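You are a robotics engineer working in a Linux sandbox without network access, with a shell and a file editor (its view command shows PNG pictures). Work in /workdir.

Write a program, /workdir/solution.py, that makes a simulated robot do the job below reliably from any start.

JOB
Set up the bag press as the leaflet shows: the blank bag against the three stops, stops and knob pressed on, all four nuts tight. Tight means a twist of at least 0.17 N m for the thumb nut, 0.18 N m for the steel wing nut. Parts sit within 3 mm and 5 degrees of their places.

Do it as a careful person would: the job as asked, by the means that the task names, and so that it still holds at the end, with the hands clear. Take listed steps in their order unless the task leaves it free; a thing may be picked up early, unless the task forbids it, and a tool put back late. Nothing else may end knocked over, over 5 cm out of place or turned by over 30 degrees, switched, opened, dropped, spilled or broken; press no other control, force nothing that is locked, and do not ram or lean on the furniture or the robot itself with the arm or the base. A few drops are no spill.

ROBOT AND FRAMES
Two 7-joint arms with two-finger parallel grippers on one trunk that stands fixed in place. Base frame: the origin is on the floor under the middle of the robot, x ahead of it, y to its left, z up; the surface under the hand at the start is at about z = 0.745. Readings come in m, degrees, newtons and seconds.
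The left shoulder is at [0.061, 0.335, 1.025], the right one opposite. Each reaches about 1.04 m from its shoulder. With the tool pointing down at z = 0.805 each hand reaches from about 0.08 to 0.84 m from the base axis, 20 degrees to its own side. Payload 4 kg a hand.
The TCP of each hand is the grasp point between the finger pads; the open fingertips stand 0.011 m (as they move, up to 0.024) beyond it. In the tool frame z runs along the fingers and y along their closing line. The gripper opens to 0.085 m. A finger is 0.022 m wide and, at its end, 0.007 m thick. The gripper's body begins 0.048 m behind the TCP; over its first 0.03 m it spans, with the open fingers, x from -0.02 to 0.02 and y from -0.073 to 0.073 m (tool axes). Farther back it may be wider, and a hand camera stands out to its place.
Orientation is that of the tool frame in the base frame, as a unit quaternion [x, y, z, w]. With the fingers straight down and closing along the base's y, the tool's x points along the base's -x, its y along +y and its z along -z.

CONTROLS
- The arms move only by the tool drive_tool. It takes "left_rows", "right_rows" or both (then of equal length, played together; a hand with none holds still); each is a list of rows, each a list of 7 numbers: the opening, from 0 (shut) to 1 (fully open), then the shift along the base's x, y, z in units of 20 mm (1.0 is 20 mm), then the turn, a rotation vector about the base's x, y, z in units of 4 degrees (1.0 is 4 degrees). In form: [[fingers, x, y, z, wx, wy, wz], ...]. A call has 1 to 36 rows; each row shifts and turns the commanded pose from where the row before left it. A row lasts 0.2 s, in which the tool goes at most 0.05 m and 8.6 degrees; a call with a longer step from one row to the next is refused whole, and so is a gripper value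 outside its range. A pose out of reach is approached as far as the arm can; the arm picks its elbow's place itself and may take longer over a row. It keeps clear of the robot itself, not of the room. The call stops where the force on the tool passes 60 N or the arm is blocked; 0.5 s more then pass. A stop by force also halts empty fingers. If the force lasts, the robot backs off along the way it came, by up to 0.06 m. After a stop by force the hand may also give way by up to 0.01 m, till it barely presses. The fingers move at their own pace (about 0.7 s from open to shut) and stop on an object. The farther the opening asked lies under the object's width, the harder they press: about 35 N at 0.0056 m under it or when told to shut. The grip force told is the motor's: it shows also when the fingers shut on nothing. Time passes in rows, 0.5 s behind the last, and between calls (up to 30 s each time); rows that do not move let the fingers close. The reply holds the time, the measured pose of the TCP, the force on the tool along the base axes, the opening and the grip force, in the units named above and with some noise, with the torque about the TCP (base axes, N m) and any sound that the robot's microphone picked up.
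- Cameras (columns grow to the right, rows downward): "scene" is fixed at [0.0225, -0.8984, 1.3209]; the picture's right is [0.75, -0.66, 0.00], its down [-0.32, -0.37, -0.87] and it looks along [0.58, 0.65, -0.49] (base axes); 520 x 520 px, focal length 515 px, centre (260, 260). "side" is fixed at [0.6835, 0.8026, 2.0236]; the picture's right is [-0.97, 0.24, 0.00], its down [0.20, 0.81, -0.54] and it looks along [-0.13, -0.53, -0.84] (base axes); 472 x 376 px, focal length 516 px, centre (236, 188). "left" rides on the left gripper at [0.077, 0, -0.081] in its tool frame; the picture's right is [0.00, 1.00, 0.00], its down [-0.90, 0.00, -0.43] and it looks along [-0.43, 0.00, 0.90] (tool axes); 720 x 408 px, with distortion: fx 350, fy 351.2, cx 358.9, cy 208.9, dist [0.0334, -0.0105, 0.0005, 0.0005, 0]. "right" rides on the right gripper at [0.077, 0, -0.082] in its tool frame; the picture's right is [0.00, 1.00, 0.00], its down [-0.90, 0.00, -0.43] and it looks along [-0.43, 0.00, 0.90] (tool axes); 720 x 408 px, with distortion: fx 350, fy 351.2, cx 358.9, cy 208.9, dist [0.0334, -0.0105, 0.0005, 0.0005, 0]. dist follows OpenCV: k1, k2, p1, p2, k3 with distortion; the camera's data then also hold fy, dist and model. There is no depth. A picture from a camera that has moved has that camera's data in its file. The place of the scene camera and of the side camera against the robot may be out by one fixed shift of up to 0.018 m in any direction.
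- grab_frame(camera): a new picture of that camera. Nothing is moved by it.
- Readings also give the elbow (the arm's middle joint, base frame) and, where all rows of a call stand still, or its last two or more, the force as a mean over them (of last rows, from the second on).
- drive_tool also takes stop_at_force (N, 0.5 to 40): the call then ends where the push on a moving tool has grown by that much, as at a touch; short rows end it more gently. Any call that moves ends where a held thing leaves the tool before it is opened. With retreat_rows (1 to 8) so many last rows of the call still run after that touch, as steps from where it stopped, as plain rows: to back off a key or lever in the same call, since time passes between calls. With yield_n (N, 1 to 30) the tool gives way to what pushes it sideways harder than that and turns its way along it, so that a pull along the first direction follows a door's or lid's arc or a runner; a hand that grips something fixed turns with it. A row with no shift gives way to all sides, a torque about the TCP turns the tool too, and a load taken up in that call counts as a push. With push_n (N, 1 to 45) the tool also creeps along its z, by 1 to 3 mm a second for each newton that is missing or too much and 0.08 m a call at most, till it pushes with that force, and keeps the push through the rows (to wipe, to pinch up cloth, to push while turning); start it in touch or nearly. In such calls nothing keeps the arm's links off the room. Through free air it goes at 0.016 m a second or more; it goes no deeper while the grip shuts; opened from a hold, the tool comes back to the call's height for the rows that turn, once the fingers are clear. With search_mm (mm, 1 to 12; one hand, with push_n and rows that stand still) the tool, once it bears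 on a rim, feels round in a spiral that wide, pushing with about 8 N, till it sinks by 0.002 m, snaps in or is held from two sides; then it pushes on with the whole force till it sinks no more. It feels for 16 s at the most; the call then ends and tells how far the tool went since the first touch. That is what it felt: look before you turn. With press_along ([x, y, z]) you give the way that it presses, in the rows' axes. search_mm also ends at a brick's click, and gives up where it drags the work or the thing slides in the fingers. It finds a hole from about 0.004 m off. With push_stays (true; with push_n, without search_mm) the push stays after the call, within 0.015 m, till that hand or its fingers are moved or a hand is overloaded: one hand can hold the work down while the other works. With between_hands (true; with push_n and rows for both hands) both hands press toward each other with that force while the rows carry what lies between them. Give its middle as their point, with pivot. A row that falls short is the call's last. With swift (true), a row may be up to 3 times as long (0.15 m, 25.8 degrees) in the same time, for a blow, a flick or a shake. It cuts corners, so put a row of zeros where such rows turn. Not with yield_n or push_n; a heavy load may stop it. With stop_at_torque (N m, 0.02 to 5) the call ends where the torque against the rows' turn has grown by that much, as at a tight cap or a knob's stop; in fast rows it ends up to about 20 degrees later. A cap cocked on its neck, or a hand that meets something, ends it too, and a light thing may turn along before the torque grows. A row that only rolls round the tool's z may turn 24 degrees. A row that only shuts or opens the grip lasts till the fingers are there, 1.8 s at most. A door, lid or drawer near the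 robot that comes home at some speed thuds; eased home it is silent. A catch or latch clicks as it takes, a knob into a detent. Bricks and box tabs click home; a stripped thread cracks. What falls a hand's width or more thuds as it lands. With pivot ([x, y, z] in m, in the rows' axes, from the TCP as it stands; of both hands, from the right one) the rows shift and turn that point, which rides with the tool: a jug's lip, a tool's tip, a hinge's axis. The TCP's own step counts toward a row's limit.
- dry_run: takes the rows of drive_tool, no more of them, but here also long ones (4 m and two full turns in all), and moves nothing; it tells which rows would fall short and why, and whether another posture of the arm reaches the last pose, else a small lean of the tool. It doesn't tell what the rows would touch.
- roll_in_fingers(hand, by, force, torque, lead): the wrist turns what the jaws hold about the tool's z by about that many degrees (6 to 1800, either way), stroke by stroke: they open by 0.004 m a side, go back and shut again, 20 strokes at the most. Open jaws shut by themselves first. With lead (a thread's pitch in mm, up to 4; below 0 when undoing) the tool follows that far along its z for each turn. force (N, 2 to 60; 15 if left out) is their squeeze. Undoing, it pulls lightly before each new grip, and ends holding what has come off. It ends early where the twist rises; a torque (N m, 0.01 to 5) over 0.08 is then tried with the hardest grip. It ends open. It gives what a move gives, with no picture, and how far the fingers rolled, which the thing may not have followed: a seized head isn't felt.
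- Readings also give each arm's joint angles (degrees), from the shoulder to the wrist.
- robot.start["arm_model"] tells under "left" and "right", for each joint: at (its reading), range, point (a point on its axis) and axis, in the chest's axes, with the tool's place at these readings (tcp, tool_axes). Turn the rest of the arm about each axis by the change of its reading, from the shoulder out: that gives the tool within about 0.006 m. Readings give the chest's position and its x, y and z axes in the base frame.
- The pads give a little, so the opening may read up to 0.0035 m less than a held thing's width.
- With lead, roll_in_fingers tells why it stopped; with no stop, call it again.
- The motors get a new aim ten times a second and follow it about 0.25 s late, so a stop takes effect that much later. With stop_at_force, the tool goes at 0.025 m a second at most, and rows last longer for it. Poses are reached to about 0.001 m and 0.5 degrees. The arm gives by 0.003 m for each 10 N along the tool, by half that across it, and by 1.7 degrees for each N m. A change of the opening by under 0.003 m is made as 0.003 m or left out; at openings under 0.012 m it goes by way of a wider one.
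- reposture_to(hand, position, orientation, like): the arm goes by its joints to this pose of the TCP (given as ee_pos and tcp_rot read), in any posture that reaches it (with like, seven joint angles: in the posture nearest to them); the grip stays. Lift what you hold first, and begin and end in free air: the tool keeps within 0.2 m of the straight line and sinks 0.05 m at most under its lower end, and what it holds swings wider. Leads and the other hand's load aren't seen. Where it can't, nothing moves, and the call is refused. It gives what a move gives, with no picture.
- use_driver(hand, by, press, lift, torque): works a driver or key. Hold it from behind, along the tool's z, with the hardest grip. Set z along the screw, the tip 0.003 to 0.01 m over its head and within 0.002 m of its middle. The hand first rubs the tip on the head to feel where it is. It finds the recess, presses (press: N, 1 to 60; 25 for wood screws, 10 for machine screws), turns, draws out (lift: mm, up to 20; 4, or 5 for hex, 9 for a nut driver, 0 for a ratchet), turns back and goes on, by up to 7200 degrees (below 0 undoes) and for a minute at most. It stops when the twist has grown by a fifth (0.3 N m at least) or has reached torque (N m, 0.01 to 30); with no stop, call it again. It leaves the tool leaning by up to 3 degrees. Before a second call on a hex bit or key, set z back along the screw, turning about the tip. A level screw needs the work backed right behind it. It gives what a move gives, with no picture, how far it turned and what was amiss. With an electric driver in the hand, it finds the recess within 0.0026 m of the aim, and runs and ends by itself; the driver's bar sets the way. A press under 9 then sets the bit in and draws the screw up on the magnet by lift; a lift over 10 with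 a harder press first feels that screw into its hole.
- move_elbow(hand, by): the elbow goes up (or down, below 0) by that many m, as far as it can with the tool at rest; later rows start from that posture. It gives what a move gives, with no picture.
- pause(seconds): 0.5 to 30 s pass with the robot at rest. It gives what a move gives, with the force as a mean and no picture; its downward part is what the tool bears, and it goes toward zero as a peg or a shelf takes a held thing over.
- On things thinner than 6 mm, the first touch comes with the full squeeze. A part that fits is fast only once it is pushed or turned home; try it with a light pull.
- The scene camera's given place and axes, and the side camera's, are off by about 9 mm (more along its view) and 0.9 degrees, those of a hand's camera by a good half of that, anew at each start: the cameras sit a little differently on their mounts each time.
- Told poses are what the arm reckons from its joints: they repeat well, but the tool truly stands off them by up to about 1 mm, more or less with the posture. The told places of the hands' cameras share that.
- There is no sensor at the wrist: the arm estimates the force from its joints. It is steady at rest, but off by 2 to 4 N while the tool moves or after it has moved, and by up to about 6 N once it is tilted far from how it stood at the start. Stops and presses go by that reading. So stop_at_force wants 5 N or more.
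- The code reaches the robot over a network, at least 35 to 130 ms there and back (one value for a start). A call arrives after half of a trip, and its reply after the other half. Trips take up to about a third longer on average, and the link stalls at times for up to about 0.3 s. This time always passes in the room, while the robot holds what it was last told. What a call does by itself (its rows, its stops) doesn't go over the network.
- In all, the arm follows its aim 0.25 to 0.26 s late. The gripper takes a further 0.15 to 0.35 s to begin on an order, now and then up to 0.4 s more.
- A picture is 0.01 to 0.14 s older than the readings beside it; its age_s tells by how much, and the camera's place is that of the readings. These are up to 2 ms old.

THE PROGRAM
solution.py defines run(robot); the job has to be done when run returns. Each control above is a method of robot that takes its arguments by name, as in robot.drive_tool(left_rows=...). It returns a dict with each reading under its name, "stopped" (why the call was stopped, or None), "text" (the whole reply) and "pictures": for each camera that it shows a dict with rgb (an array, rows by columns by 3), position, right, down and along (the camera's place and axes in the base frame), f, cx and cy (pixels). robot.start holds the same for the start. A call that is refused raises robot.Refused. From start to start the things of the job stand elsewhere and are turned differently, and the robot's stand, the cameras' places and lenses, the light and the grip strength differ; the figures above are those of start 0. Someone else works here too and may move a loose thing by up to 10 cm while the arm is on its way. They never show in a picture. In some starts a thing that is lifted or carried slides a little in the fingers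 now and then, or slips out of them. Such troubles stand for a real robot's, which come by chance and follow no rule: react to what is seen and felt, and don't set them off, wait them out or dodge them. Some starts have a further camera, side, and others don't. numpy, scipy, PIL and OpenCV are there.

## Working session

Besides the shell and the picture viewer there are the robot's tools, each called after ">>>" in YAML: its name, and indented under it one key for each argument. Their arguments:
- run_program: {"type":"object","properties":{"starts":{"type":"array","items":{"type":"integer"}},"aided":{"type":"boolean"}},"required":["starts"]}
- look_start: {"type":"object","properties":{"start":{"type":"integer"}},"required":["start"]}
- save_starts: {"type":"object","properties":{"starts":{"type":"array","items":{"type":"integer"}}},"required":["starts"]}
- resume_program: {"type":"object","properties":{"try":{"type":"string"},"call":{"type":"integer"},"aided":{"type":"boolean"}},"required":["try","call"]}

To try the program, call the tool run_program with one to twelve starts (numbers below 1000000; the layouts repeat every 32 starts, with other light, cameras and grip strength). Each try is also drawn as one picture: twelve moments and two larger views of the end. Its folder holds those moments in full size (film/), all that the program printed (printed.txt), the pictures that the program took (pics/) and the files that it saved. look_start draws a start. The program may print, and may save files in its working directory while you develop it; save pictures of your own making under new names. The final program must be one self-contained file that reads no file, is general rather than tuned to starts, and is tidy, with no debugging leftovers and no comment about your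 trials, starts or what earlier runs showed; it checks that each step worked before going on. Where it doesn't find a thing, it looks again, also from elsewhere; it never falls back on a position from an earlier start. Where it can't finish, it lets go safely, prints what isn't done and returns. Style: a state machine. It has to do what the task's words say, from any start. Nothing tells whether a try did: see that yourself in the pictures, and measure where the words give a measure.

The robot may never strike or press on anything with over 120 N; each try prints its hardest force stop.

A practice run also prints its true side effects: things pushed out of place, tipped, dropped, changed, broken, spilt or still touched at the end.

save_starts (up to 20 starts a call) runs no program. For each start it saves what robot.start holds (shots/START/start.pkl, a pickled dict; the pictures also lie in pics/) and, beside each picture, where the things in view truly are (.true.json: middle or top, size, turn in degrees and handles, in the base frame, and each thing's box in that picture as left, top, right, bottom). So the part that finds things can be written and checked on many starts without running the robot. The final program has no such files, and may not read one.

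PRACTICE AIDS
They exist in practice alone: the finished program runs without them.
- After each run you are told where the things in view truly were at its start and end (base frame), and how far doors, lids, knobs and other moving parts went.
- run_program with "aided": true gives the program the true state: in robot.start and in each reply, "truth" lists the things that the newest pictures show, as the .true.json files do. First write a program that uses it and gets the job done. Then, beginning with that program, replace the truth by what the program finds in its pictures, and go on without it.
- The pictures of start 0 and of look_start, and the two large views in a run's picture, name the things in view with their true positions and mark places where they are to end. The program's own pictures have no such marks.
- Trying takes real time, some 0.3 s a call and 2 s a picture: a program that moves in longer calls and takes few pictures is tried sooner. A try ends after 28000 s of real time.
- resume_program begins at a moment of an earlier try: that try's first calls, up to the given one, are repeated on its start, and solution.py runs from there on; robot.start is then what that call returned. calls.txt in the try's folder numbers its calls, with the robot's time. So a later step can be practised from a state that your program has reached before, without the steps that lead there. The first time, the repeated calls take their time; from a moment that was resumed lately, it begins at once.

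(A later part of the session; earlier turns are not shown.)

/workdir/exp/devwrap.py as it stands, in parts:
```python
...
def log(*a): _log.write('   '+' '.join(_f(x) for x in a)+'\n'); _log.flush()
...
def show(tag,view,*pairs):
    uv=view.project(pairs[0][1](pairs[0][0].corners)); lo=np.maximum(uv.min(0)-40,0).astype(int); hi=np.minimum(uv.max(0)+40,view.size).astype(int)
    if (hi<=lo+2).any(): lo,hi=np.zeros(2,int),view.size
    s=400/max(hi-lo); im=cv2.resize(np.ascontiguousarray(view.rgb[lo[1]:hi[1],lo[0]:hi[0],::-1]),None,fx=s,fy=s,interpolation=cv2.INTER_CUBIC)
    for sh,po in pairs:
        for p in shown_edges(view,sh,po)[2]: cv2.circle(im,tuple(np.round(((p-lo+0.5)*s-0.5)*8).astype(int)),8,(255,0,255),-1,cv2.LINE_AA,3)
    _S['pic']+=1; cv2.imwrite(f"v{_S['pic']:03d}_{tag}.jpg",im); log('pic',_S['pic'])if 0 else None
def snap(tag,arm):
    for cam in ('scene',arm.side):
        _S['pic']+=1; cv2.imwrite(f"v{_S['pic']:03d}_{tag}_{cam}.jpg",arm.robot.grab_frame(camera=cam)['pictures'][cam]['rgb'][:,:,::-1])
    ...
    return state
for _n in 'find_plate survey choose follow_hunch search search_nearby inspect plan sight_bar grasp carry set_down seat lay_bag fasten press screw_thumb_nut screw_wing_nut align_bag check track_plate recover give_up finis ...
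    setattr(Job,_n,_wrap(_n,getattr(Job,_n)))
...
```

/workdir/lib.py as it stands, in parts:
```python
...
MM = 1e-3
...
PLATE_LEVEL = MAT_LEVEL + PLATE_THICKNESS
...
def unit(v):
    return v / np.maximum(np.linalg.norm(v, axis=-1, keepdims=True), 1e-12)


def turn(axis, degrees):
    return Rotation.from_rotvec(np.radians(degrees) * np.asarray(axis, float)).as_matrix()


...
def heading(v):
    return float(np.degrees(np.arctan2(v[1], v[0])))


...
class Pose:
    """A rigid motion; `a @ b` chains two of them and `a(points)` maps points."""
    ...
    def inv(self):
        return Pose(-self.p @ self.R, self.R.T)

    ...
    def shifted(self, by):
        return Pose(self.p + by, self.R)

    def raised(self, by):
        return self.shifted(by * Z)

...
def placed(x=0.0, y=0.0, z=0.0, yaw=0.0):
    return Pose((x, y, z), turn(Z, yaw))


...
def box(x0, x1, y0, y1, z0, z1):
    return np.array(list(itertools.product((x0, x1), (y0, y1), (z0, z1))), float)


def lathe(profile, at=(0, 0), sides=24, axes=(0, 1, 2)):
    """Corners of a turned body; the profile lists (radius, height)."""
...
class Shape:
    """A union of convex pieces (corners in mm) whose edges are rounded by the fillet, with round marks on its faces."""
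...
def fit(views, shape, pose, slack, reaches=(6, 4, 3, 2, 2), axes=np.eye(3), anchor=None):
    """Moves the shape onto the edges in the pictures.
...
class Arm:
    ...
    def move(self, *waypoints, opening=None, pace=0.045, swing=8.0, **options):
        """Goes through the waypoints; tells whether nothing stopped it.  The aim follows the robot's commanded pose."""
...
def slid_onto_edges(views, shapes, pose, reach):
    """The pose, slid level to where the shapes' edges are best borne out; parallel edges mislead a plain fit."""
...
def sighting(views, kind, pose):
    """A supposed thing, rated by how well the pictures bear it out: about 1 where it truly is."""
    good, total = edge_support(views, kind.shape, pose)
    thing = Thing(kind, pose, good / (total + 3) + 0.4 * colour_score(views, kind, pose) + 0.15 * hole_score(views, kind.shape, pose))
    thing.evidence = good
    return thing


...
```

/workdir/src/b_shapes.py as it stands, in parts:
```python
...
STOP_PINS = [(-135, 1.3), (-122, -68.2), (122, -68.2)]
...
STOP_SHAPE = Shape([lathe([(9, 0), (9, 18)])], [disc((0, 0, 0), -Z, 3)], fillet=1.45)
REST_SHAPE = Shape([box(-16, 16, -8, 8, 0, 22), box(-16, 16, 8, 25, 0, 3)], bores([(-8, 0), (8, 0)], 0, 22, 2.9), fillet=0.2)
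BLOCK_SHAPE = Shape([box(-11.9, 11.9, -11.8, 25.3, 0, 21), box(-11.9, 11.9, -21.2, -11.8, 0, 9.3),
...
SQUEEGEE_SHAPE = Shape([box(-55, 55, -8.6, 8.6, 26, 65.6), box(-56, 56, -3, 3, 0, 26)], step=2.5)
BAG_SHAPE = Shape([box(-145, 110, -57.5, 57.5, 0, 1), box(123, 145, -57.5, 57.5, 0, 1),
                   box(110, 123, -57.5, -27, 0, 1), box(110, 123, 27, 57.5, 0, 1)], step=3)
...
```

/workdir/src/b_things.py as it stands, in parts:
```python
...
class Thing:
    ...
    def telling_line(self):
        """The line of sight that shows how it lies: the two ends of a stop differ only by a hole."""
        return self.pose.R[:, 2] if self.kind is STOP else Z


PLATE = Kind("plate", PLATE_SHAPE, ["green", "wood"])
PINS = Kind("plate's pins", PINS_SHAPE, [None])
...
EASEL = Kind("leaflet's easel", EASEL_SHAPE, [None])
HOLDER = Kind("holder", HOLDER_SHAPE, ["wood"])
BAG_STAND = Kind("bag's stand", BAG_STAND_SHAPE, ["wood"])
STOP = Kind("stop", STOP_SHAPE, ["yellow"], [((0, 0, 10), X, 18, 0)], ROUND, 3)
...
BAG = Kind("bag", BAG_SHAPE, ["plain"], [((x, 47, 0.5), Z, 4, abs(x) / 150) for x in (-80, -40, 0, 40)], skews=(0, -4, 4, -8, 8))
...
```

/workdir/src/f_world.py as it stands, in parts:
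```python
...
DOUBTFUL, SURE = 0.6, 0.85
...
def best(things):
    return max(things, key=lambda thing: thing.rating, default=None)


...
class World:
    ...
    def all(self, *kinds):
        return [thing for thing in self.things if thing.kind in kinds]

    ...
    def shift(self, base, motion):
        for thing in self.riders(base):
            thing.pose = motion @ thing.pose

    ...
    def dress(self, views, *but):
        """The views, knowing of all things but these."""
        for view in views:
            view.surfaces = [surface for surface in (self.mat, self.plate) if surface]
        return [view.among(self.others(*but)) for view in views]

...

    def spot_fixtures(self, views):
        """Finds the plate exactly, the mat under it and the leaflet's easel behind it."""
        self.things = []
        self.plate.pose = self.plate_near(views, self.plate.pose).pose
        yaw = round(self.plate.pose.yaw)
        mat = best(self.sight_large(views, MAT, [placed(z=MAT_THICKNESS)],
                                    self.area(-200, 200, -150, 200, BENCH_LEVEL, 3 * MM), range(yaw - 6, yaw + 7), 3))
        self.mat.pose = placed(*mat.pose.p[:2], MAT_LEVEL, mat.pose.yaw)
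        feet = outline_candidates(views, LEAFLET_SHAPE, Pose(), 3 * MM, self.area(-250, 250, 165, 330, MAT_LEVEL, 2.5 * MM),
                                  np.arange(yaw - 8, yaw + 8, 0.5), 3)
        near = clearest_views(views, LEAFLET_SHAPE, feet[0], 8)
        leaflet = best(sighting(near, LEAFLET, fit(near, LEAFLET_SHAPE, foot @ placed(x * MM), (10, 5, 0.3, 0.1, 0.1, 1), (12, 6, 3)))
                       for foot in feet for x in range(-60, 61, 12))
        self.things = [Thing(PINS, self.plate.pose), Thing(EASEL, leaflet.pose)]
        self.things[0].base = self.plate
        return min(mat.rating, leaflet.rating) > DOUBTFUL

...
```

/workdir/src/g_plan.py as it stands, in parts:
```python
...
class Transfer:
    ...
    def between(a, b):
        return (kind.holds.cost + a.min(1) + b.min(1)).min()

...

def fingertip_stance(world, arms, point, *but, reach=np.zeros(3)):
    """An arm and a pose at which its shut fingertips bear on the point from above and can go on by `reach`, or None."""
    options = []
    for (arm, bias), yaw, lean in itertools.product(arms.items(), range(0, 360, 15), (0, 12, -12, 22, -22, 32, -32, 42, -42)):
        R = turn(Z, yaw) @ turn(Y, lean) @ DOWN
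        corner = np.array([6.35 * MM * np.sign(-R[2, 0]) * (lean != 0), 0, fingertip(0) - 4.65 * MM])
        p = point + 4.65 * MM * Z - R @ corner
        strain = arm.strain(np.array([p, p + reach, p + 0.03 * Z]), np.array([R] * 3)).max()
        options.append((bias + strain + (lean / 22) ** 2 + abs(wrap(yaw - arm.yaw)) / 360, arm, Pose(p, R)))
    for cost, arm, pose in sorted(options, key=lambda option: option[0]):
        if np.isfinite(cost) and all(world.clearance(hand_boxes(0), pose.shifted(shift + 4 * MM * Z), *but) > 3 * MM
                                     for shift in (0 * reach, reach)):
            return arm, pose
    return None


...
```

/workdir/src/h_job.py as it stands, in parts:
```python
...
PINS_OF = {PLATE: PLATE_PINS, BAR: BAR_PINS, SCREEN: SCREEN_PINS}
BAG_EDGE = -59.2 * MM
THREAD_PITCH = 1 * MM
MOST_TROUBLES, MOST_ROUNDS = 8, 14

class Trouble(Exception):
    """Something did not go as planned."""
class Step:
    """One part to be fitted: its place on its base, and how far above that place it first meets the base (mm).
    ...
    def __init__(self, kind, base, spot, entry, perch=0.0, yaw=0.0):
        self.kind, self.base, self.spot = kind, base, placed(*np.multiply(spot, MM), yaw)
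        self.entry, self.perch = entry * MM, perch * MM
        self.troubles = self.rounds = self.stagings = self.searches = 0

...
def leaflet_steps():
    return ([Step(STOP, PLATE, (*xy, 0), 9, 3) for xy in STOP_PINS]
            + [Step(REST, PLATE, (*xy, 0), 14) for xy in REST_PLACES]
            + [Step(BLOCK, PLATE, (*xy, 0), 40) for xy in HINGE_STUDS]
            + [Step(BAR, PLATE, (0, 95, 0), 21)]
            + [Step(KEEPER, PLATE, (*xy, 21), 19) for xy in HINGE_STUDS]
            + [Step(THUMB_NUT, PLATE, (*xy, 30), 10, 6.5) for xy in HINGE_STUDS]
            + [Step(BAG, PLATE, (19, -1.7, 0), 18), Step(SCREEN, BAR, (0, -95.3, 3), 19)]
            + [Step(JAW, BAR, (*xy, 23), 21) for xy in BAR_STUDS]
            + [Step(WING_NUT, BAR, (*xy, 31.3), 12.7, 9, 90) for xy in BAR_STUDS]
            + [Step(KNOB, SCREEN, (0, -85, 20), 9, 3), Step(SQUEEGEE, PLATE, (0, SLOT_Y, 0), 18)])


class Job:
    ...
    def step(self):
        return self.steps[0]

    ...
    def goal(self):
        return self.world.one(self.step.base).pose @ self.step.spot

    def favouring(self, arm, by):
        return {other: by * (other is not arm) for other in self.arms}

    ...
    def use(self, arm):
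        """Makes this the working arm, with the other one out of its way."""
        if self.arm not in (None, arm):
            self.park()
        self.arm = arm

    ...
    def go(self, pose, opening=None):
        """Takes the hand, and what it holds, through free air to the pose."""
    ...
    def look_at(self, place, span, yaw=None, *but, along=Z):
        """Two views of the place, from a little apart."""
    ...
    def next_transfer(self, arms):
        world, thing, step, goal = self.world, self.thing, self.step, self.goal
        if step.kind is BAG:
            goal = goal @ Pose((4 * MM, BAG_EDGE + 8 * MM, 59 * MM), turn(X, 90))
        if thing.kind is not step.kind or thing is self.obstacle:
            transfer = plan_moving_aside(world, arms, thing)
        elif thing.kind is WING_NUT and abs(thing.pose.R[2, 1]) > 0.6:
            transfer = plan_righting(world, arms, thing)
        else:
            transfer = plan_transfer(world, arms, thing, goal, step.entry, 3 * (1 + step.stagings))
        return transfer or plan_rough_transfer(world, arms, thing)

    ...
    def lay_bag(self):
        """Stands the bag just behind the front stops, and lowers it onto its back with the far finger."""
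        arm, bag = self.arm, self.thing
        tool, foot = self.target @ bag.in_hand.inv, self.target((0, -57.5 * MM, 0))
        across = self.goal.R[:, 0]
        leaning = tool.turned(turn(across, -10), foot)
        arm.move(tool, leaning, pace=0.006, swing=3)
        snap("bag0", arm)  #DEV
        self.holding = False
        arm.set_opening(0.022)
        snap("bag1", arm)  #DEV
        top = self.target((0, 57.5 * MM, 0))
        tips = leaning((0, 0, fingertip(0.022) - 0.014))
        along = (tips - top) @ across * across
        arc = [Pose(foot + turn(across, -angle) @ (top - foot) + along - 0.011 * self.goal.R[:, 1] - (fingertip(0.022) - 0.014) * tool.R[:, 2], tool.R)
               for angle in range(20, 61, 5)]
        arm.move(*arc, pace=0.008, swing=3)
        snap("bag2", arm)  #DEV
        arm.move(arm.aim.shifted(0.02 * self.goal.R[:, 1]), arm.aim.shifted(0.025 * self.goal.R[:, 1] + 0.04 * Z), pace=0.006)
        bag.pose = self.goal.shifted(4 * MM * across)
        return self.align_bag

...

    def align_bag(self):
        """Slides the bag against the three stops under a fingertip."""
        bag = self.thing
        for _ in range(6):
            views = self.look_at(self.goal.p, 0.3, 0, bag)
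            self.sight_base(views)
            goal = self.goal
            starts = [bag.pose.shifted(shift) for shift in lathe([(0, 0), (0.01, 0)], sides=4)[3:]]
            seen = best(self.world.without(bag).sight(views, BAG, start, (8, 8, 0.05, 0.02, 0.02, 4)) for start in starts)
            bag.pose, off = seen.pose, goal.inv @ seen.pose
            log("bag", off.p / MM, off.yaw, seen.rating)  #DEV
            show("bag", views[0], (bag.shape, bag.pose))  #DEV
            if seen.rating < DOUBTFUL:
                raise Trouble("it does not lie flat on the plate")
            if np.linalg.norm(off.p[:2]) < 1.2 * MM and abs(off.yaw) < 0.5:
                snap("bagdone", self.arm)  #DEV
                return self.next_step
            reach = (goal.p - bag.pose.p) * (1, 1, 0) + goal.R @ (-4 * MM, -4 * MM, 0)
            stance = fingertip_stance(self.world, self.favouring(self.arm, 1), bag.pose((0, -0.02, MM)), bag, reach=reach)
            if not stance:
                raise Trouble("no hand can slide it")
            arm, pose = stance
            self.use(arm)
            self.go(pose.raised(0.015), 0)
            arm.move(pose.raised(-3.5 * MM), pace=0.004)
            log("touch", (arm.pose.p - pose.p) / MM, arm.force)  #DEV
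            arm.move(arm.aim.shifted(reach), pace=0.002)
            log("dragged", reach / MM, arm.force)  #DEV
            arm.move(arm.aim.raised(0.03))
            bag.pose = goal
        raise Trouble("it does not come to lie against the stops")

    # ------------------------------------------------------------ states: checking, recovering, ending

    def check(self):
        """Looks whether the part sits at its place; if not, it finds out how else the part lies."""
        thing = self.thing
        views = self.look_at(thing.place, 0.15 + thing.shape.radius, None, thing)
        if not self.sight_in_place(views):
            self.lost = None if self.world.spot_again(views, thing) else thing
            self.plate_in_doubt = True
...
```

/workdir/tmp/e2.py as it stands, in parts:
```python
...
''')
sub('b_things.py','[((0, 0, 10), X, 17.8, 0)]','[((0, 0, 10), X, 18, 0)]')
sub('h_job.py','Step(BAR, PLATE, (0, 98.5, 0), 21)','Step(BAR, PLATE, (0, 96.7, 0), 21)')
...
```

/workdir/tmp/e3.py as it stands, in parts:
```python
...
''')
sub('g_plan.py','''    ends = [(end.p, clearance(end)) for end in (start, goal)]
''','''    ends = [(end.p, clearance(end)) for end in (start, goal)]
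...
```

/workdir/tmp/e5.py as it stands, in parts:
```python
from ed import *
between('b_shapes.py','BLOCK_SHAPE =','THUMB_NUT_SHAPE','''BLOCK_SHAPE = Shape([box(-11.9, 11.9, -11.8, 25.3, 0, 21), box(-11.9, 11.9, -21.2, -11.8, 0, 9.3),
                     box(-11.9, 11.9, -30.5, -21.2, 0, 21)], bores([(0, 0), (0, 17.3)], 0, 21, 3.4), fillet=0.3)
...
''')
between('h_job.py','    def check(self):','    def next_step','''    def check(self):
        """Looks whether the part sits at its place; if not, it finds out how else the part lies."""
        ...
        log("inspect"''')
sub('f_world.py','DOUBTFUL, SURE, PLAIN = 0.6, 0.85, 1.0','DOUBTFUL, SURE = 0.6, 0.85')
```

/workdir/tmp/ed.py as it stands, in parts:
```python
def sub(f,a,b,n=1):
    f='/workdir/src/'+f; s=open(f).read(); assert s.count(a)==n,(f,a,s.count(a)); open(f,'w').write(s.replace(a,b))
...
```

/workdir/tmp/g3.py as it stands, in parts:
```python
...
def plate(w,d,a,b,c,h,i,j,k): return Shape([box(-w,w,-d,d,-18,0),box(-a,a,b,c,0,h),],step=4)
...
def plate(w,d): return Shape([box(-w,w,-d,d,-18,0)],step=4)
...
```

View /workdir/tmp/a.png

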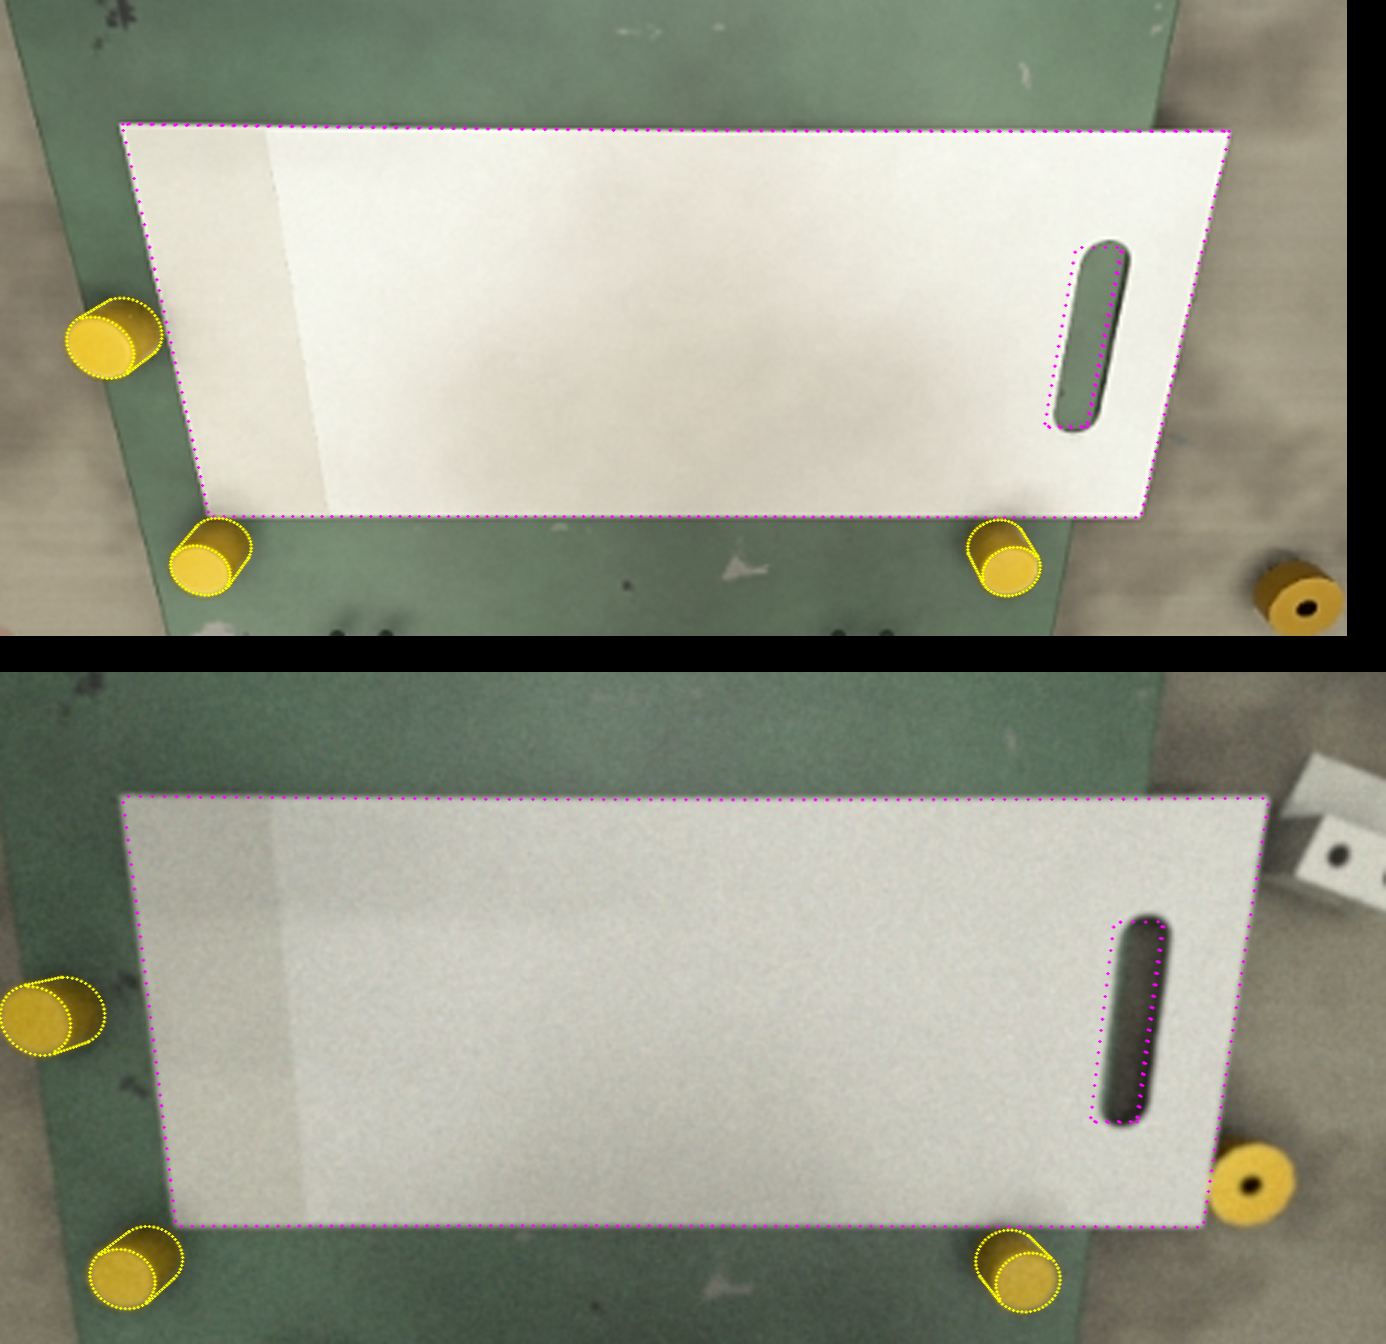

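View /workdir/tmp/b.png

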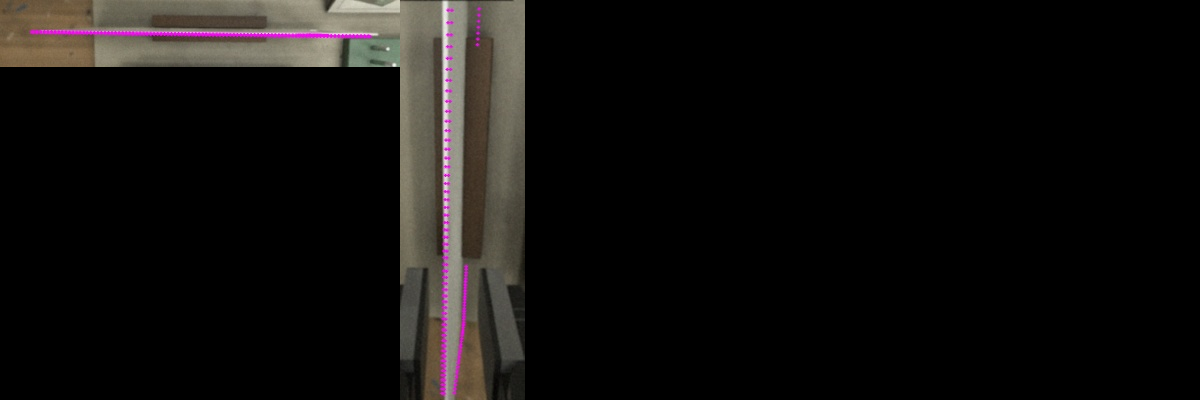

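```bash
cd /workdir; cat > tmp/e1.py <<'E'
from ed import *
between('b_shapes.py','BAG_SHAPE = ','HOLDER_SHAPE','''BAG_SHAPE = Shape([box(-145, 112.3, -57.5, 57.5, 0, 1), box(125.6, 145, -57.5, 57.5, 0, 1),
                   box(112.3, 125.6, -57.5, -27.5, 0, 1), box(112.3, 125.6, 27.5, 57.5, 0, 1)], step=3)
''')
sub('b_shapes.py','''REST_SHAPE = ''','''THREE_STOPS_SHAPE = Shape([lathe([(9, 0), (9, 18)], xy) for xy in STOP_PINS], fillet=1.45)
REST_SHAPE = ''')
sub('b_things.py','''        """The line of sight that shows how it lies: the two ends of a stop differ only by a hole."""
        return self.pose.R[:, 2] if self.kind is STOP else Z''','''        """The line of sight that shows how it lies: the two ends of a stop differ only by a hole, and the bag is thin."""
        return self.pose.R[:, 2] if self.kind in (STOP, BAG) else Z''')
sub('g_plan.py','''def fingertip_stance(world, arms, point, *but, reach=np.zeros(3)):
    """An arm and a pose at which its shut fingertips bear on the point from above and can go on by `reach`, or None."""
    options = []
    for (arm, bias), yaw, lean in itertools.product(arms.items(), range(0, 360, 15), (0, 12, -12, 22, -22, 32, -32, 42, -42)):''',
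'''def fingertip_stance(world, arms, point, *but, reach=np.zeros(3)):
    """An arm and a pose at which its shut fingertips stand on the point, or None; they can go on by `reach`, flat side first."""
    options, yaws = [], heading(reach) + np.array([90, -90]) if reach.any() else range(0, 360, 15)
    for (arm, bias), yaw, lean in itertools.product(arms.items(), yaws, (0, 12, -12, 22, -22, 32, -32, 42, -42)):''')
sub('h_job.py','Step(BAG, PLATE, (19, -1.7, 0), 18)','Step(BAG, PLATE, (19.5, -1.2, 0), 18)')
sub('h_job.py','Pose((4 * MM, BAG_EDGE + 8 * MM, 59 * MM), turn(X, 90))','Pose((3 * MM, -51.5 * MM, 59 * MM), turn(X, 90))')
sub('h_job.py','BAG_EDGE = -59.2 * MM\n','')
sub('h_job.py','''        bag.pose = self.goal.shifted(4 * MM * across)''','''        bag.pose = self.goal.shifted(3 * MM * across)''')
for t in ('bag0','bag1','bag2'): sub('h_job.py',f'''        snap("{t}", arm)  #DEV\n''','')
between('h_job.py','''    def align_bag(self):''','''    # ------------------------------------------------------------ states: checking''','''    def align_bag(self):
        """Measures the gaps between the bag and the three stops."""
        world, bag = self.world, self.thing
        views = self.look_at(self.goal.p, 0.3, 0, bag)
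        world.track_stops(views)
        views = world.dress(views, bag)
        starts = [slid_onto_edges(views, [bag.shape], pose, 0.018) for pose in (placed(*bag.pose.p[:2], PLATE_LEVEL, bag.pose.yaw), self.goal)]
        seen = best(sighting(views, BAG, fit(views, bag.shape, start, (4, 4, 0.05, 0.02, 0.02, 4), (8, 5, 3, 2, 2))) for start in starts)
        log("bag", (self.goal.inv @ seen.pose).p / MM, (self.goal.inv @ seen.pose).yaw, seen.rating)  #DEV
        show("bag", views[0], (bag.shape, seen.pose), (THREE_STOPS_SHAPE, world.plate.pose))  #DEV
        if seen.rating < SURE:
            raise Trouble("it does not lie flat on the plate")
        bag.pose = seen.pose
        return self.nudge_bag if self.bag_gaps().max() > (1 + 0.15 * self.step.nudges) * MM else self.next_step

    def bag_gaps(self):
        """How far the bag stands off the left stop and off the two front stops."""
        moved = (self.goal.inv @ self.thing.pose)(BAG_CONTACTS) - BAG_CONTACTS
        return moved[(0, 1, 2), (0, 1, 1)]

    def nudge_bag(self):
        """Closes the widest gap: the shut fingertips push the bag's opposite edge, no farther than the gap is wide."""
        bag, gaps, pad = self.thing, self.bag_gaps(), 6.65 * MM
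        self.step.nudges += 1
        if gaps.argmax() == 0:
            inward, edges = -X, [(145, y, 0) for y in (0, -20, 20)]
        else:
            inward, edges = -Y, [(x, 57.5, 0) for x in ((-20, -137), (-20, 99))[gaps.argmax() - 1]]
        for edge in np.multiply(edges, MM):
            start = bag.pose(edge - (pad + 2 * MM) * inward)
            reach = self.goal.R @ inward * (self.goal.inv(start) - edge + (pad - 0.5 * MM) * inward) @ -inward
            reach = self.goal.R @ inward * ((edge - self.goal.inv(start)) @ inward - pad + 0.5 * MM)
            stance = fingertip_stance(self.world, self.favouring(self.arm, 2), start, bag, reach=reach)
            if stance and self.step.nudges < MOST_NUDGES:
                arm, pose = stance
                self.use(arm)
                self.go(pose.raised(0.015), 0)
                arm.move(pose.raised(0.014), pose.raised(-2 * MM), pace=0.004)
                pose = pose.raised(arm.pose.p[2] - pose.p[2] - 0.2 * MM)
                arm.move(pose, pose.shifted(reach), pace=0.002)
                log("nudged", reach / MM, (arm.pose.p - arm.aim.p) / MM, (pose.p[2] - stance[1].p[2]) / MM, arm.force)  #DEV
                arm.move(pose.shifted(reach - 2 * MM * unit(reach)), pose.raised(0.03), pace=0.01)
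                return self.align_bag
        raise Trouble("it does not come to lie against the stops")

''')
sub('h_job.py','''            reach = self.goal.R @ inward * (self.goal.inv(start) - edge + (pad - 0.5 * MM) * inward) @ -inward
''','')
sub('h_job.py','self.troubles = self.rounds = self.stagings = self.searches = 0','self.troubles = self.rounds = self.stagings = self.searches = self.nudges = 0')
sub('h_job.py','MOST_TROUBLES, MOST_ROUNDS = 8, 14','MOST_TROUBLES, MOST_ROUNDS, MOST_NUDGES = 8, 14, 12')
sub('h_job.py','''THREAD_PITCH =''','''BAG_CONTACTS = np.array([(-145, 2.5, 0), (-141.5, -57.5, 0), (102.5, -57.5, 0)]) * MM
THREAD_PITCH =''')
sub('f_world.py','''    def spot_fixtures(self''','''    def track_stops(self, views):
        """Puts the plate where the three stops on it show."""
        views = self.dress(views, *self.all(STOP, PINS, BAG))
        pose = slid_onto_edges(views, [THREE_STOPS_SHAPE], self.plate.pose, 0.01)
        pose = fit(views, THREE_STOPS_SHAPE, pose, (3, 3, 0.3, 0.01, 0.01, 1), (5, 3, 2, 2))
        self.shift(self.plate, placed(*pose.p[:2], PLATE_LEVEL, pose.yaw) @ self.plate.pose.inv)

    def spot_fixtures(self''')
E
(cd tmp; python3 e1.py); sed -i 's/align_bag check track_plate/align_bag nudge_bag check track_plate/' exp/devwrap.py; echo '{"real":4200,"troubles":10}' > tmp/conf.json; python3 build.py dev; ./py -c "import lib"
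```

```text
(no output)
```

>>> run_program:
  starts: [160,162,163,164,165,167,171,174,175,181,183,191]

```text
start 160: the program ran to its end; ended at 2306 s after 1027 calls; force stops 0; side effects: none; picture: runs/032_start160/film.png
truly, at the start (base frame, m): screen rest middle [0.611, -0.254, 0.765], turned 60.0 degrees; screen rest middle [0.49, -0.466, 0.765], turned -176.0 degrees; hinge block middle [0.827, -0.33, 0.764], turned 106.0 degrees; hinge block middle [0.693, -0.301, 0.764], turned 83.0 degrees; hinge bar middle [0.688, 0.282, 0.776], turned -90.0 degrees; hinge keeper middle [0.814, -0.412, 0.758], turned 20.0 degrees; hinge keeper middle [0.66, -0.431, 0.758], turned -90.0 degrees; flat paper bag middle [0.754, 0.29, 0.815], turned -90.0 degrees; small printing screen middle [0.523, 0.371, 0.768], turned 98.0 degrees; clamp jaw middle [0.579, -0.382, 0.759], turned -90.0 degrees; clamp jaw middle [0.579, -0.444, 0.759], turned -90.0 degrees; small squeegee middle [0.729, -0.536, 0.759], turned -147.0 degrees; register stop middle [0.417, -0.273, 0.763], turned -64.0 degrees; register stop middle [0.42, -0.334, 0.763], turned 60.0 degrees; register stop middle [0.5, -0.412, 0.763], turned -141.0 degrees; thumb nut middle [0.517, -0.245, 0.762], turned -90.0 degrees
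truly, at the end (base frame, m): screen rest middle [0.5, 0.053, 0.783], turned -90.0 degrees; screen rest middle [0.499, -0.113, 0.783], turned -90.0 degrees; hinge block middle [0.714, -0.149, 0.782], turned -87.0 degrees; hinge block middle [0.715, 0.088, 0.782], turned -91.0 degrees; hinge bar middle [0.688, -0.032, 0.794], turned -90.0 degrees; hinge keeper middle [0.715, 0.088, 0.797], turned -91.0 degrees; hinge keeper middle [0.713, -0.149, 0.797], turned -88.0 degrees; flat paper bag middle [0.594, -0.049, 0.773], turned -90.0 degrees; small printing screen middle [0.595, -0.031, 0.789], turned -90.0 degrees; clamp jaw middle [0.692, 0.023, 0.795], turned -90.0 degrees; clamp jaw middle [0.692, -0.087, 0.795], turned -90.0 degrees; small squeegee middle [0.457, -0.029, 0.807], turned 90.0 degrees; register stop middle [0.596, 0.105, 0.781], turned -119.0 degrees; register stop middle [0.527, 0.092, 0.781], turned -22.0 degrees; register stop middle [0.526, -0.152, 0.781], turned -46.0 degrees; thumb nut middle [0.717, 0.087, 0.81], turned -136.0 degrees
keeper: it does not go down
wing nut: it is not where it was seen
wing nut: it is not where it was seen
squeegee: the arm found no way
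squeegee: it does not sit at its place
squeegee: it does not go down
The bag press is set up.
left 0 t 2306 real 3559 calls 1027

start 162: the program ran to its end; ended at 2152 s after 938 calls; force stops 0; side effects: none; picture: runs/032_start162/film.png
truly, at the start (base frame, m): screen rest middle [0.568, -0.281, 0.765], turned -35.0 degrees; screen rest middle [0.425, -0.579, 0.761], turned -24.0 degrees; hinge block middle [0.652, -0.365, 0.764], turned -107.0 degrees; hinge block middle [0.794, -0.375, 0.764], turned 22.0 degrees; hinge bar middle [0.688, 0.232, 0.776], turned -90.0 degrees; hinge keeper middle [0.644, -0.536, 0.758], turned 36.0 degrees; hinge keeper middle [0.646, -0.415, 0.758], turned -80.0 degrees; flat paper bag middle [0.754, 0.24, 0.815], turned -90.0 degrees; small printing screen middle [0.521, 0.247, 0.768], turned -125.0 degrees; clamp jaw middle [0.579, -0.432, 0.759], turned -90.0 degrees; clamp jaw middle [0.579, -0.494, 0.759], turned -90.0 degrees; small squeegee middle [0.728, -0.457, 0.787], turned -87.0 degrees; register stop middle [0.478, -0.316, 0.763], turned -87.0 degrees; register stop middle [0.42, -0.351, 0.763], turned 31.0 degrees; register stop middle [0.484, -0.402, 0.763], turned -149.0 degrees; thumb nut middle [0.517, -0.295, 0.762], turned -90.0 degrees
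truly, at the end (base frame, m): screen rest middle [0.5, 0.004, 0.783], turned -90.0 degrees; screen rest middle [0.5, -0.162, 0.783], turned -90.0 degrees; hinge block middle [0.715, 0.039, 0.782], turned -90.0 degrees; hinge block middle [0.715, -0.198, 0.782], turned -88.0 degrees; hinge bar middle [0.689, -0.079, 0.794], turned -90.0 degrees; hinge keeper middle [0.715, 0.039, 0.797], turned -90.0 degrees; hinge keeper middle [0.715, -0.197, 0.797], turned -90.0 degrees; flat paper bag middle [0.595, -0.098, 0.773], turned -90.0 degrees; small printing screen middle [0.595, -0.079, 0.789], turned -90.0 degrees; clamp jaw middle [0.693, -0.024, 0.795], turned -90.0 degrees; clamp jaw middle [0.693, -0.134, 0.795], turned -91.0 degrees; small squeegee middle [0.458, -0.078, 0.807], turned 90.0 degrees; register stop middle [0.527, -0.201, 0.781], turned -24.0 degrees; register stop middle [0.597, 0.056, 0.781], turned 84.0 degrees; register stop middle [0.528, 0.043, 0.781], turned -100.0 degrees; thumb nut middle [0.718, 0.039, 0.81], turned 11.0 degrees
stop: it has been moved
stop: it is not where it was seen
hinge block: the plate is not where it was seen
hinge bar: it does not go down
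keeper: the arm found no way
keeper: it is not where it was seen
The bag press is set up.
left 0 t 2152 real 3379 calls 938

start 163: the program ran to its end; ended at 1491 s after 737 calls; force stops 0; side effects: none; picture: runs/032_start163/film.png
truly, at the start (base frame, m): screen rest middle [0.366, -0.261, 0.765], turned -177.0 degrees; screen rest middle [0.529, -0.316, 0.765], turned -90.0 degrees; hinge block middle [0.679, -0.454, 0.764], turned -5.0 degrees; hinge block middle [0.607, -0.276, 0.764], turned 66.0 degrees; hinge bar middle [0.638, 0.282, 0.776], turned -90.0 degrees; hinge keeper middle [0.595, -0.475, 0.758], turned -16.0 degrees; hinge keeper middle [0.62, -0.215, 0.758], turned 117.0 degrees; flat paper bag middle [0.704, 0.29, 0.815], turned -90.0 degrees; small printing screen middle [0.495, 0.282, 0.768], turned -90.0 degrees; clamp jaw middle [0.529, -0.382, 0.759], turned -90.0 degrees; clamp jaw middle [0.529, -0.444, 0.759], turned -90.0 degrees; small squeegee middle [0.778, -0.329, 0.787], turned 16.0 degrees; register stop middle [0.41, -0.245, 0.763], turned -90.0 degrees; register stop middle [0.41, -0.307, 0.763], turned -90.0 degrees; register stop middle [0.373, -0.327, 0.763], turned 64.0 degrees; thumb nut middle [0.45, -0.237, 0.762], turned 94.0 degrees
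truly, at the end (base frame, m): screen rest middle [0.451, 0.054, 0.783], turned -90.0 degrees; screen rest middle [0.45, -0.113, 0.783], turned -91.0 degrees; hinge block middle [0.665, -0.149, 0.782], turned -89.0 degrees; hinge block middle [0.666, 0.088, 0.782], turned -91.0 degrees; hinge bar middle [0.64, -0.031, 0.794], turned -90.0 degrees; hinge keeper middle [0.664, -0.149, 0.797], turned -90.0 degrees; hinge keeper middle [0.665, 0.087, 0.797], turned -90.0 degrees; flat paper bag middle [0.545, -0.051, 0.773], turned -90.0 degrees; small printing screen middle [0.546, -0.029, 0.789], turned -91.0 degrees; clamp jaw middle [0.645, 0.024, 0.795], turned -90.0 degrees; clamp jaw middle [0.644, -0.086, 0.795], turned -90.0 degrees; small squeegee middle [0.778, -0.329, 0.787], turned 16.0 degrees; register stop middle [0.547, 0.105, 0.781], turned -49.0 degrees; register stop middle [0.478, 0.092, 0.781], turned -19.0 degrees; register stop middle [0.477, -0.152, 0.781], turned 44.0 degrees; thumb nut middle [0.668, -0.148, 0.81], turned 109.0 degrees
hinge bar: it slipped out of the fingers
thumb nut: it slipped out of the fingers
thumb nut: it is not where it was seen
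screen: it slipped out of the fingers
wing nut: it is not where it was seen
wing nut: the fingers did not shut on it
wing nut: the fingers did not shut on it
wing nut: the fingers did not shut on it
wing nut: the fingers did not shut on it
left 4 t 1491 real 2479 calls 737

start 164: the simulator could not run this start; take another

start 165: the simulator could not run this start; take another

start 167: the simulator could not run this start; take another

start 171: the program ran to its end; ended at 2341 s after 958 calls; force stops 0; side effects: press board is still touched; picture: runs/032_start171/film.png
truly, at the start (base frame, m): screen rest middle [0.867, -0.384, 0.765], turned -110.0 degrees; screen rest middle [0.515, -0.566, 0.761], turned 151.0 degrees; hinge block middle [0.742, -0.282, 0.764], turned 47.0 degrees; hinge block middle [0.664, -0.27, 0.764], turned -167.0 degrees; hinge bar middle [0.738, 0.232, 0.776], turned -90.0 degrees; hinge keeper middle [0.745, -0.536, 0.758], turned 33.0 degrees; hinge keeper middle [0.698, -0.427, 0.758], turned 39.0 degrees; flat paper bag middle [0.804, 0.24, 0.815], turned -90.0 degrees; small printing screen middle [0.562, 0.303, 0.768], turned -105.0 degrees; clamp jaw middle [0.629, -0.432, 0.759], turned -90.0 degrees; clamp jaw middle [0.629, -0.494, 0.759], turned -90.0 degrees; small squeegee middle [0.797, -0.39, 0.789], turned -90.0 degrees; register stop middle [0.5, -0.29, 0.763], turned -157.0 degrees; register stop middle [0.467, -0.345, 0.763], turned -167.0 degrees; register stop middle [0.51, -0.384, 0.763], turned 114.0 degrees; thumb nut middle [0.597, -0.274, 0.762], turned 8.0 degrees
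truly, at the end (base frame, m): screen rest middle [0.549, -0.163, 0.783], turned -90.0 degrees; screen rest middle [0.55, 0.003, 0.783], turned -90.0 degrees; hinge block middle [0.765, -0.199, 0.782], turned -90.0 degrees; hinge block middle [0.765, 0.038, 0.782], turned -91.0 degrees; hinge bar middle [0.739, -0.081, 0.794], turned -90.0 degrees; hinge keeper middle [0.764, -0.198, 0.797], turned -90.0 degrees; hinge keeper middle [0.764, 0.038, 0.797], turned -92.0 degrees; flat paper bag middle [0.644, -0.1, 0.773], turned -90.0 degrees; small printing screen middle [0.645, -0.08, 0.789], turned -91.0 degrees; clamp jaw middle [0.743, -0.026, 0.795], turned -91.0 degrees; clamp jaw middle [0.742, -0.136, 0.795], turned -90.0 degrees; small squeegee middle [0.524, -0.291, 0.763], turned 0.0 degrees; register stop middle [0.647, 0.055, 0.781], turned -56.0 degrees; register stop middle [0.577, 0.042, 0.781], turned -110.0 degrees; register stop middle [0.577, -0.202, 0.781], turned 32.0 degrees; thumb nut middle [0.767, 0.038, 0.81], turned -124.0 degrees
rest: no hand can take the rest
rest: no hand can take the rest
rest: it has been moved
wing nut: the fingers did not shut on it
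wing nut: the fingers did not shut on it
wing nut: the fingers did not shut on it
wing nut: it is not where it was seen
wing nut: the fingers did not shut on it
wing nut: the fingers did not shut on it
left 3 t 2341 real 3522 calls 958

start 174: the program did not end by itself; ended at 76 s after 37 calls; force stops 0; side effects: none; picture: runs/032_start174/film.png
truly, at the start (base frame, m): screen rest middle [0.694, -0.135, 0.765], turned -109.0 degrees; screen rest middle [0.8, -0.347, 0.765], turned -81.0 degrees; hinge block middle [0.756, -0.133, 0.764], turned -12.0 degrees; hinge block middle [0.757, -0.409, 0.762], turned -57.0 degrees; hinge bar middle [0.738, 0.382, 0.776], turned -90.0 degrees; hinge keeper middle [0.603, -0.202, 0.758], turned 16.0 degrees; hinge keeper middle [0.887, -0.268, 0.758], turned 26.0 degrees; flat paper bag middle [0.804, 0.39, 0.815], turned -90.0 degrees; small printing screen middle [0.571, 0.399, 0.768], turned 1.0 degrees; clamp jaw middle [0.629, -0.282, 0.759], turned -90.0 degrees; clamp jaw middle [0.629, -0.344, 0.759], turned -90.0 degrees; small squeegee middle [0.797, -0.24, 0.789], turned -90.0 degrees; register stop middle [0.51, -0.145, 0.763], turned -90.0 degrees; register stop middle [0.473, -0.179, 0.763], turned 8.0 degrees; register stop middle [0.519, -0.285, 0.763], turned -128.0 degrees; thumb nut middle [0.599, -0.12, 0.762], turned 30.0 degrees
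truly, at the end (base frame, m): screen rest middle [0.694, -0.135, 0.765], turned -109.0 degrees; screen rest middle [0.8, -0.347, 0.765], turned -81.0 degrees; hinge block middle [0.756, -0.133, 0.764], turned -12.0 degrees; hinge block middle [0.757, -0.409, 0.762], turned -57.0 degrees; hinge bar middle [0.738, 0.382, 0.776], turned -90.0 degrees; hinge keeper middle [0.603, -0.202, 0.758], turned 16.0 degrees; hinge keeper middle [0.887, -0.268, 0.758], turned 26.0 degrees; flat paper bag middle [0.804, 0.39, 0.815], turned -90.0 degrees; small printing screen middle [0.571, 0.399, 0.768], turned 1.0 degrees; clamp jaw middle [0.629, -0.282, 0.759], turned -90.0 degrees; clamp jaw middle [0.629, -0.344, 0.759], turned -90.0 degrees; small squeegee middle [0.797, -0.24, 0.789], turned -90.0 degrees; register stop middle [0.51, -0.145, 0.763], turned -90.0 degrees; register stop middle [0.473, -0.179, 0.763], turned 8.0 degrees; register stop middle [0.519, -0.285, 0.763], turned -128.0 degrees; thumb nut middle [0.599, -0.12, 0.762], turned 30.0 degrees

start 175: the program ran to its end; ended at 620 s after 301 calls; force stops 0; side effects: none; picture: runs/032_start175/film.png
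truly, at the start (base frame, m): screen rest middle [0.651, -0.207, 0.765], turned -95.0 degrees; screen rest middle [0.693, -0.428, 0.765], turned -154.0 degrees; hinge block middle [0.696, -0.279, 0.764], turned -106.0 degrees; hinge block middle [0.763, -0.456, 0.764], turned 171.0 degrees; hinge bar middle [0.88, 0.335, 0.776], turned 96.0 degrees; hinge keeper middle [0.762, -0.231, 0.758], turned -155.0 degrees; hinge keeper middle [0.524, -0.505, 0.757], turned -63.0 degrees; flat paper bag middle [0.804, 0.29, 0.815], turned -90.0 degrees; small printing screen middle [0.595, 0.282, 0.768], turned -90.0 degrees; clamp jaw middle [0.629, -0.382, 0.759], turned -90.0 degrees; clamp jaw middle [0.629, -0.444, 0.759], turned -90.0 degrees; small squeegee middle [0.833, -0.444, 0.787], turned -72.0 degrees; register stop middle [0.514, -0.227, 0.763], turned -163.0 degrees; register stop middle [0.485, -0.279, 0.763], turned 82.0 degrees; register stop middle [0.536, -0.354, 0.763], turned -179.0 degrees; thumb nut middle [0.578, -0.225, 0.762], turned -69.0 degrees
truly, at the end (base frame, m): screen rest middle [0.551, 0.053, 0.783], turned -90.0 degrees; screen rest middle [0.55, -0.113, 0.783], turned -90.0 degrees; hinge block middle [0.765, 0.088, 0.782], turned -90.0 degrees; hinge block middle [0.765, -0.149, 0.782], turned -87.0 degrees; hinge bar middle [0.88, 0.335, 0.776], turned 96.0 degrees; hinge keeper middle [0.762, -0.231, 0.758], turned -155.0 degrees; hinge keeper middle [0.524, -0.505, 0.757], turned -63.0 degrees; flat paper bag middle [0.804, 0.29, 0.815], turned -90.0 degrees; small printing screen middle [0.595, 0.282, 0.768], turned -90.0 degrees; clamp jaw middle [0.629, -0.382, 0.759], turned -90.0 degrees; clamp jaw middle [0.629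, -0.444, 0.759], turned -90.0 degrees; small squeegee middle [0.833, -0.444, 0.787], turned -72.0 degrees; register stop middle [0.578, 0.092, 0.781], turned -86.0 degrees; register stop middle [0.577, -0.152, 0.781], turned 74.0 degrees; register stop middle [0.647, 0.105, 0.781], turned -128.0 degrees; thumb nut middle [0.578, -0.225, 0.762], turned -69.0 degrees
stop: the arm found no way
stop: it has been moved
stop: it is not where it was seen
hinge bar: no hand can take the hinge bar
hinge bar: no hand can take the hinge bar
hinge bar: no hand can take the hinge bar
hinge bar: no hand can take the hinge bar
hinge bar: no hand can take the hinge bar
hinge bar: no hand can take the hinge bar
left 13 t 620 real 1357 calls 301

start 181: the simulator could not run this start; take another

start 183: the simulator could not run this start; take another

start 191: the simulator could not run this start; take another
```

```bash
cd /workdir; ls -d runs/032*; for s in 164 174 181; do ls runs/032_start$s | head -8; tail -3 runs/032_start$s/log.txt runs/032_start$s/printed.txt; done; free -m; dmesg 2>/dev/null | tail -5; cat /sys/fs/cgroup/memory.events /sys/fs/cgroup/memory.peak /sys/fs/cgroup/memory.max 2>/dev/null; df -h /workdir | tail -1
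```

```text
runs/032_start160
runs/032_start162
runs/032_start163
runs/032_start164
runs/032_start165
runs/032_start167
runs/032_start171
runs/032_start174
runs/032_start175
runs/032_start181
runs/032_start183
runs/032_start191
log.txt
pics
printed.txt
solution.py
calls.txt
film
film.png
log.txt
pics
printed.txt
solution.py
log.txt
pics
printed.txt
solution.py
               total        used        free      shared  buff/cache   available
Mem:            3984         369        3603          13         242        3615
Swap:              0           0           0
/dev/vda        252G  4.2G   77G   6% /tail: option used in invalid context -- 3
tail: option used in invalid context -- 3
tail: option used in invalid context -- 3
```

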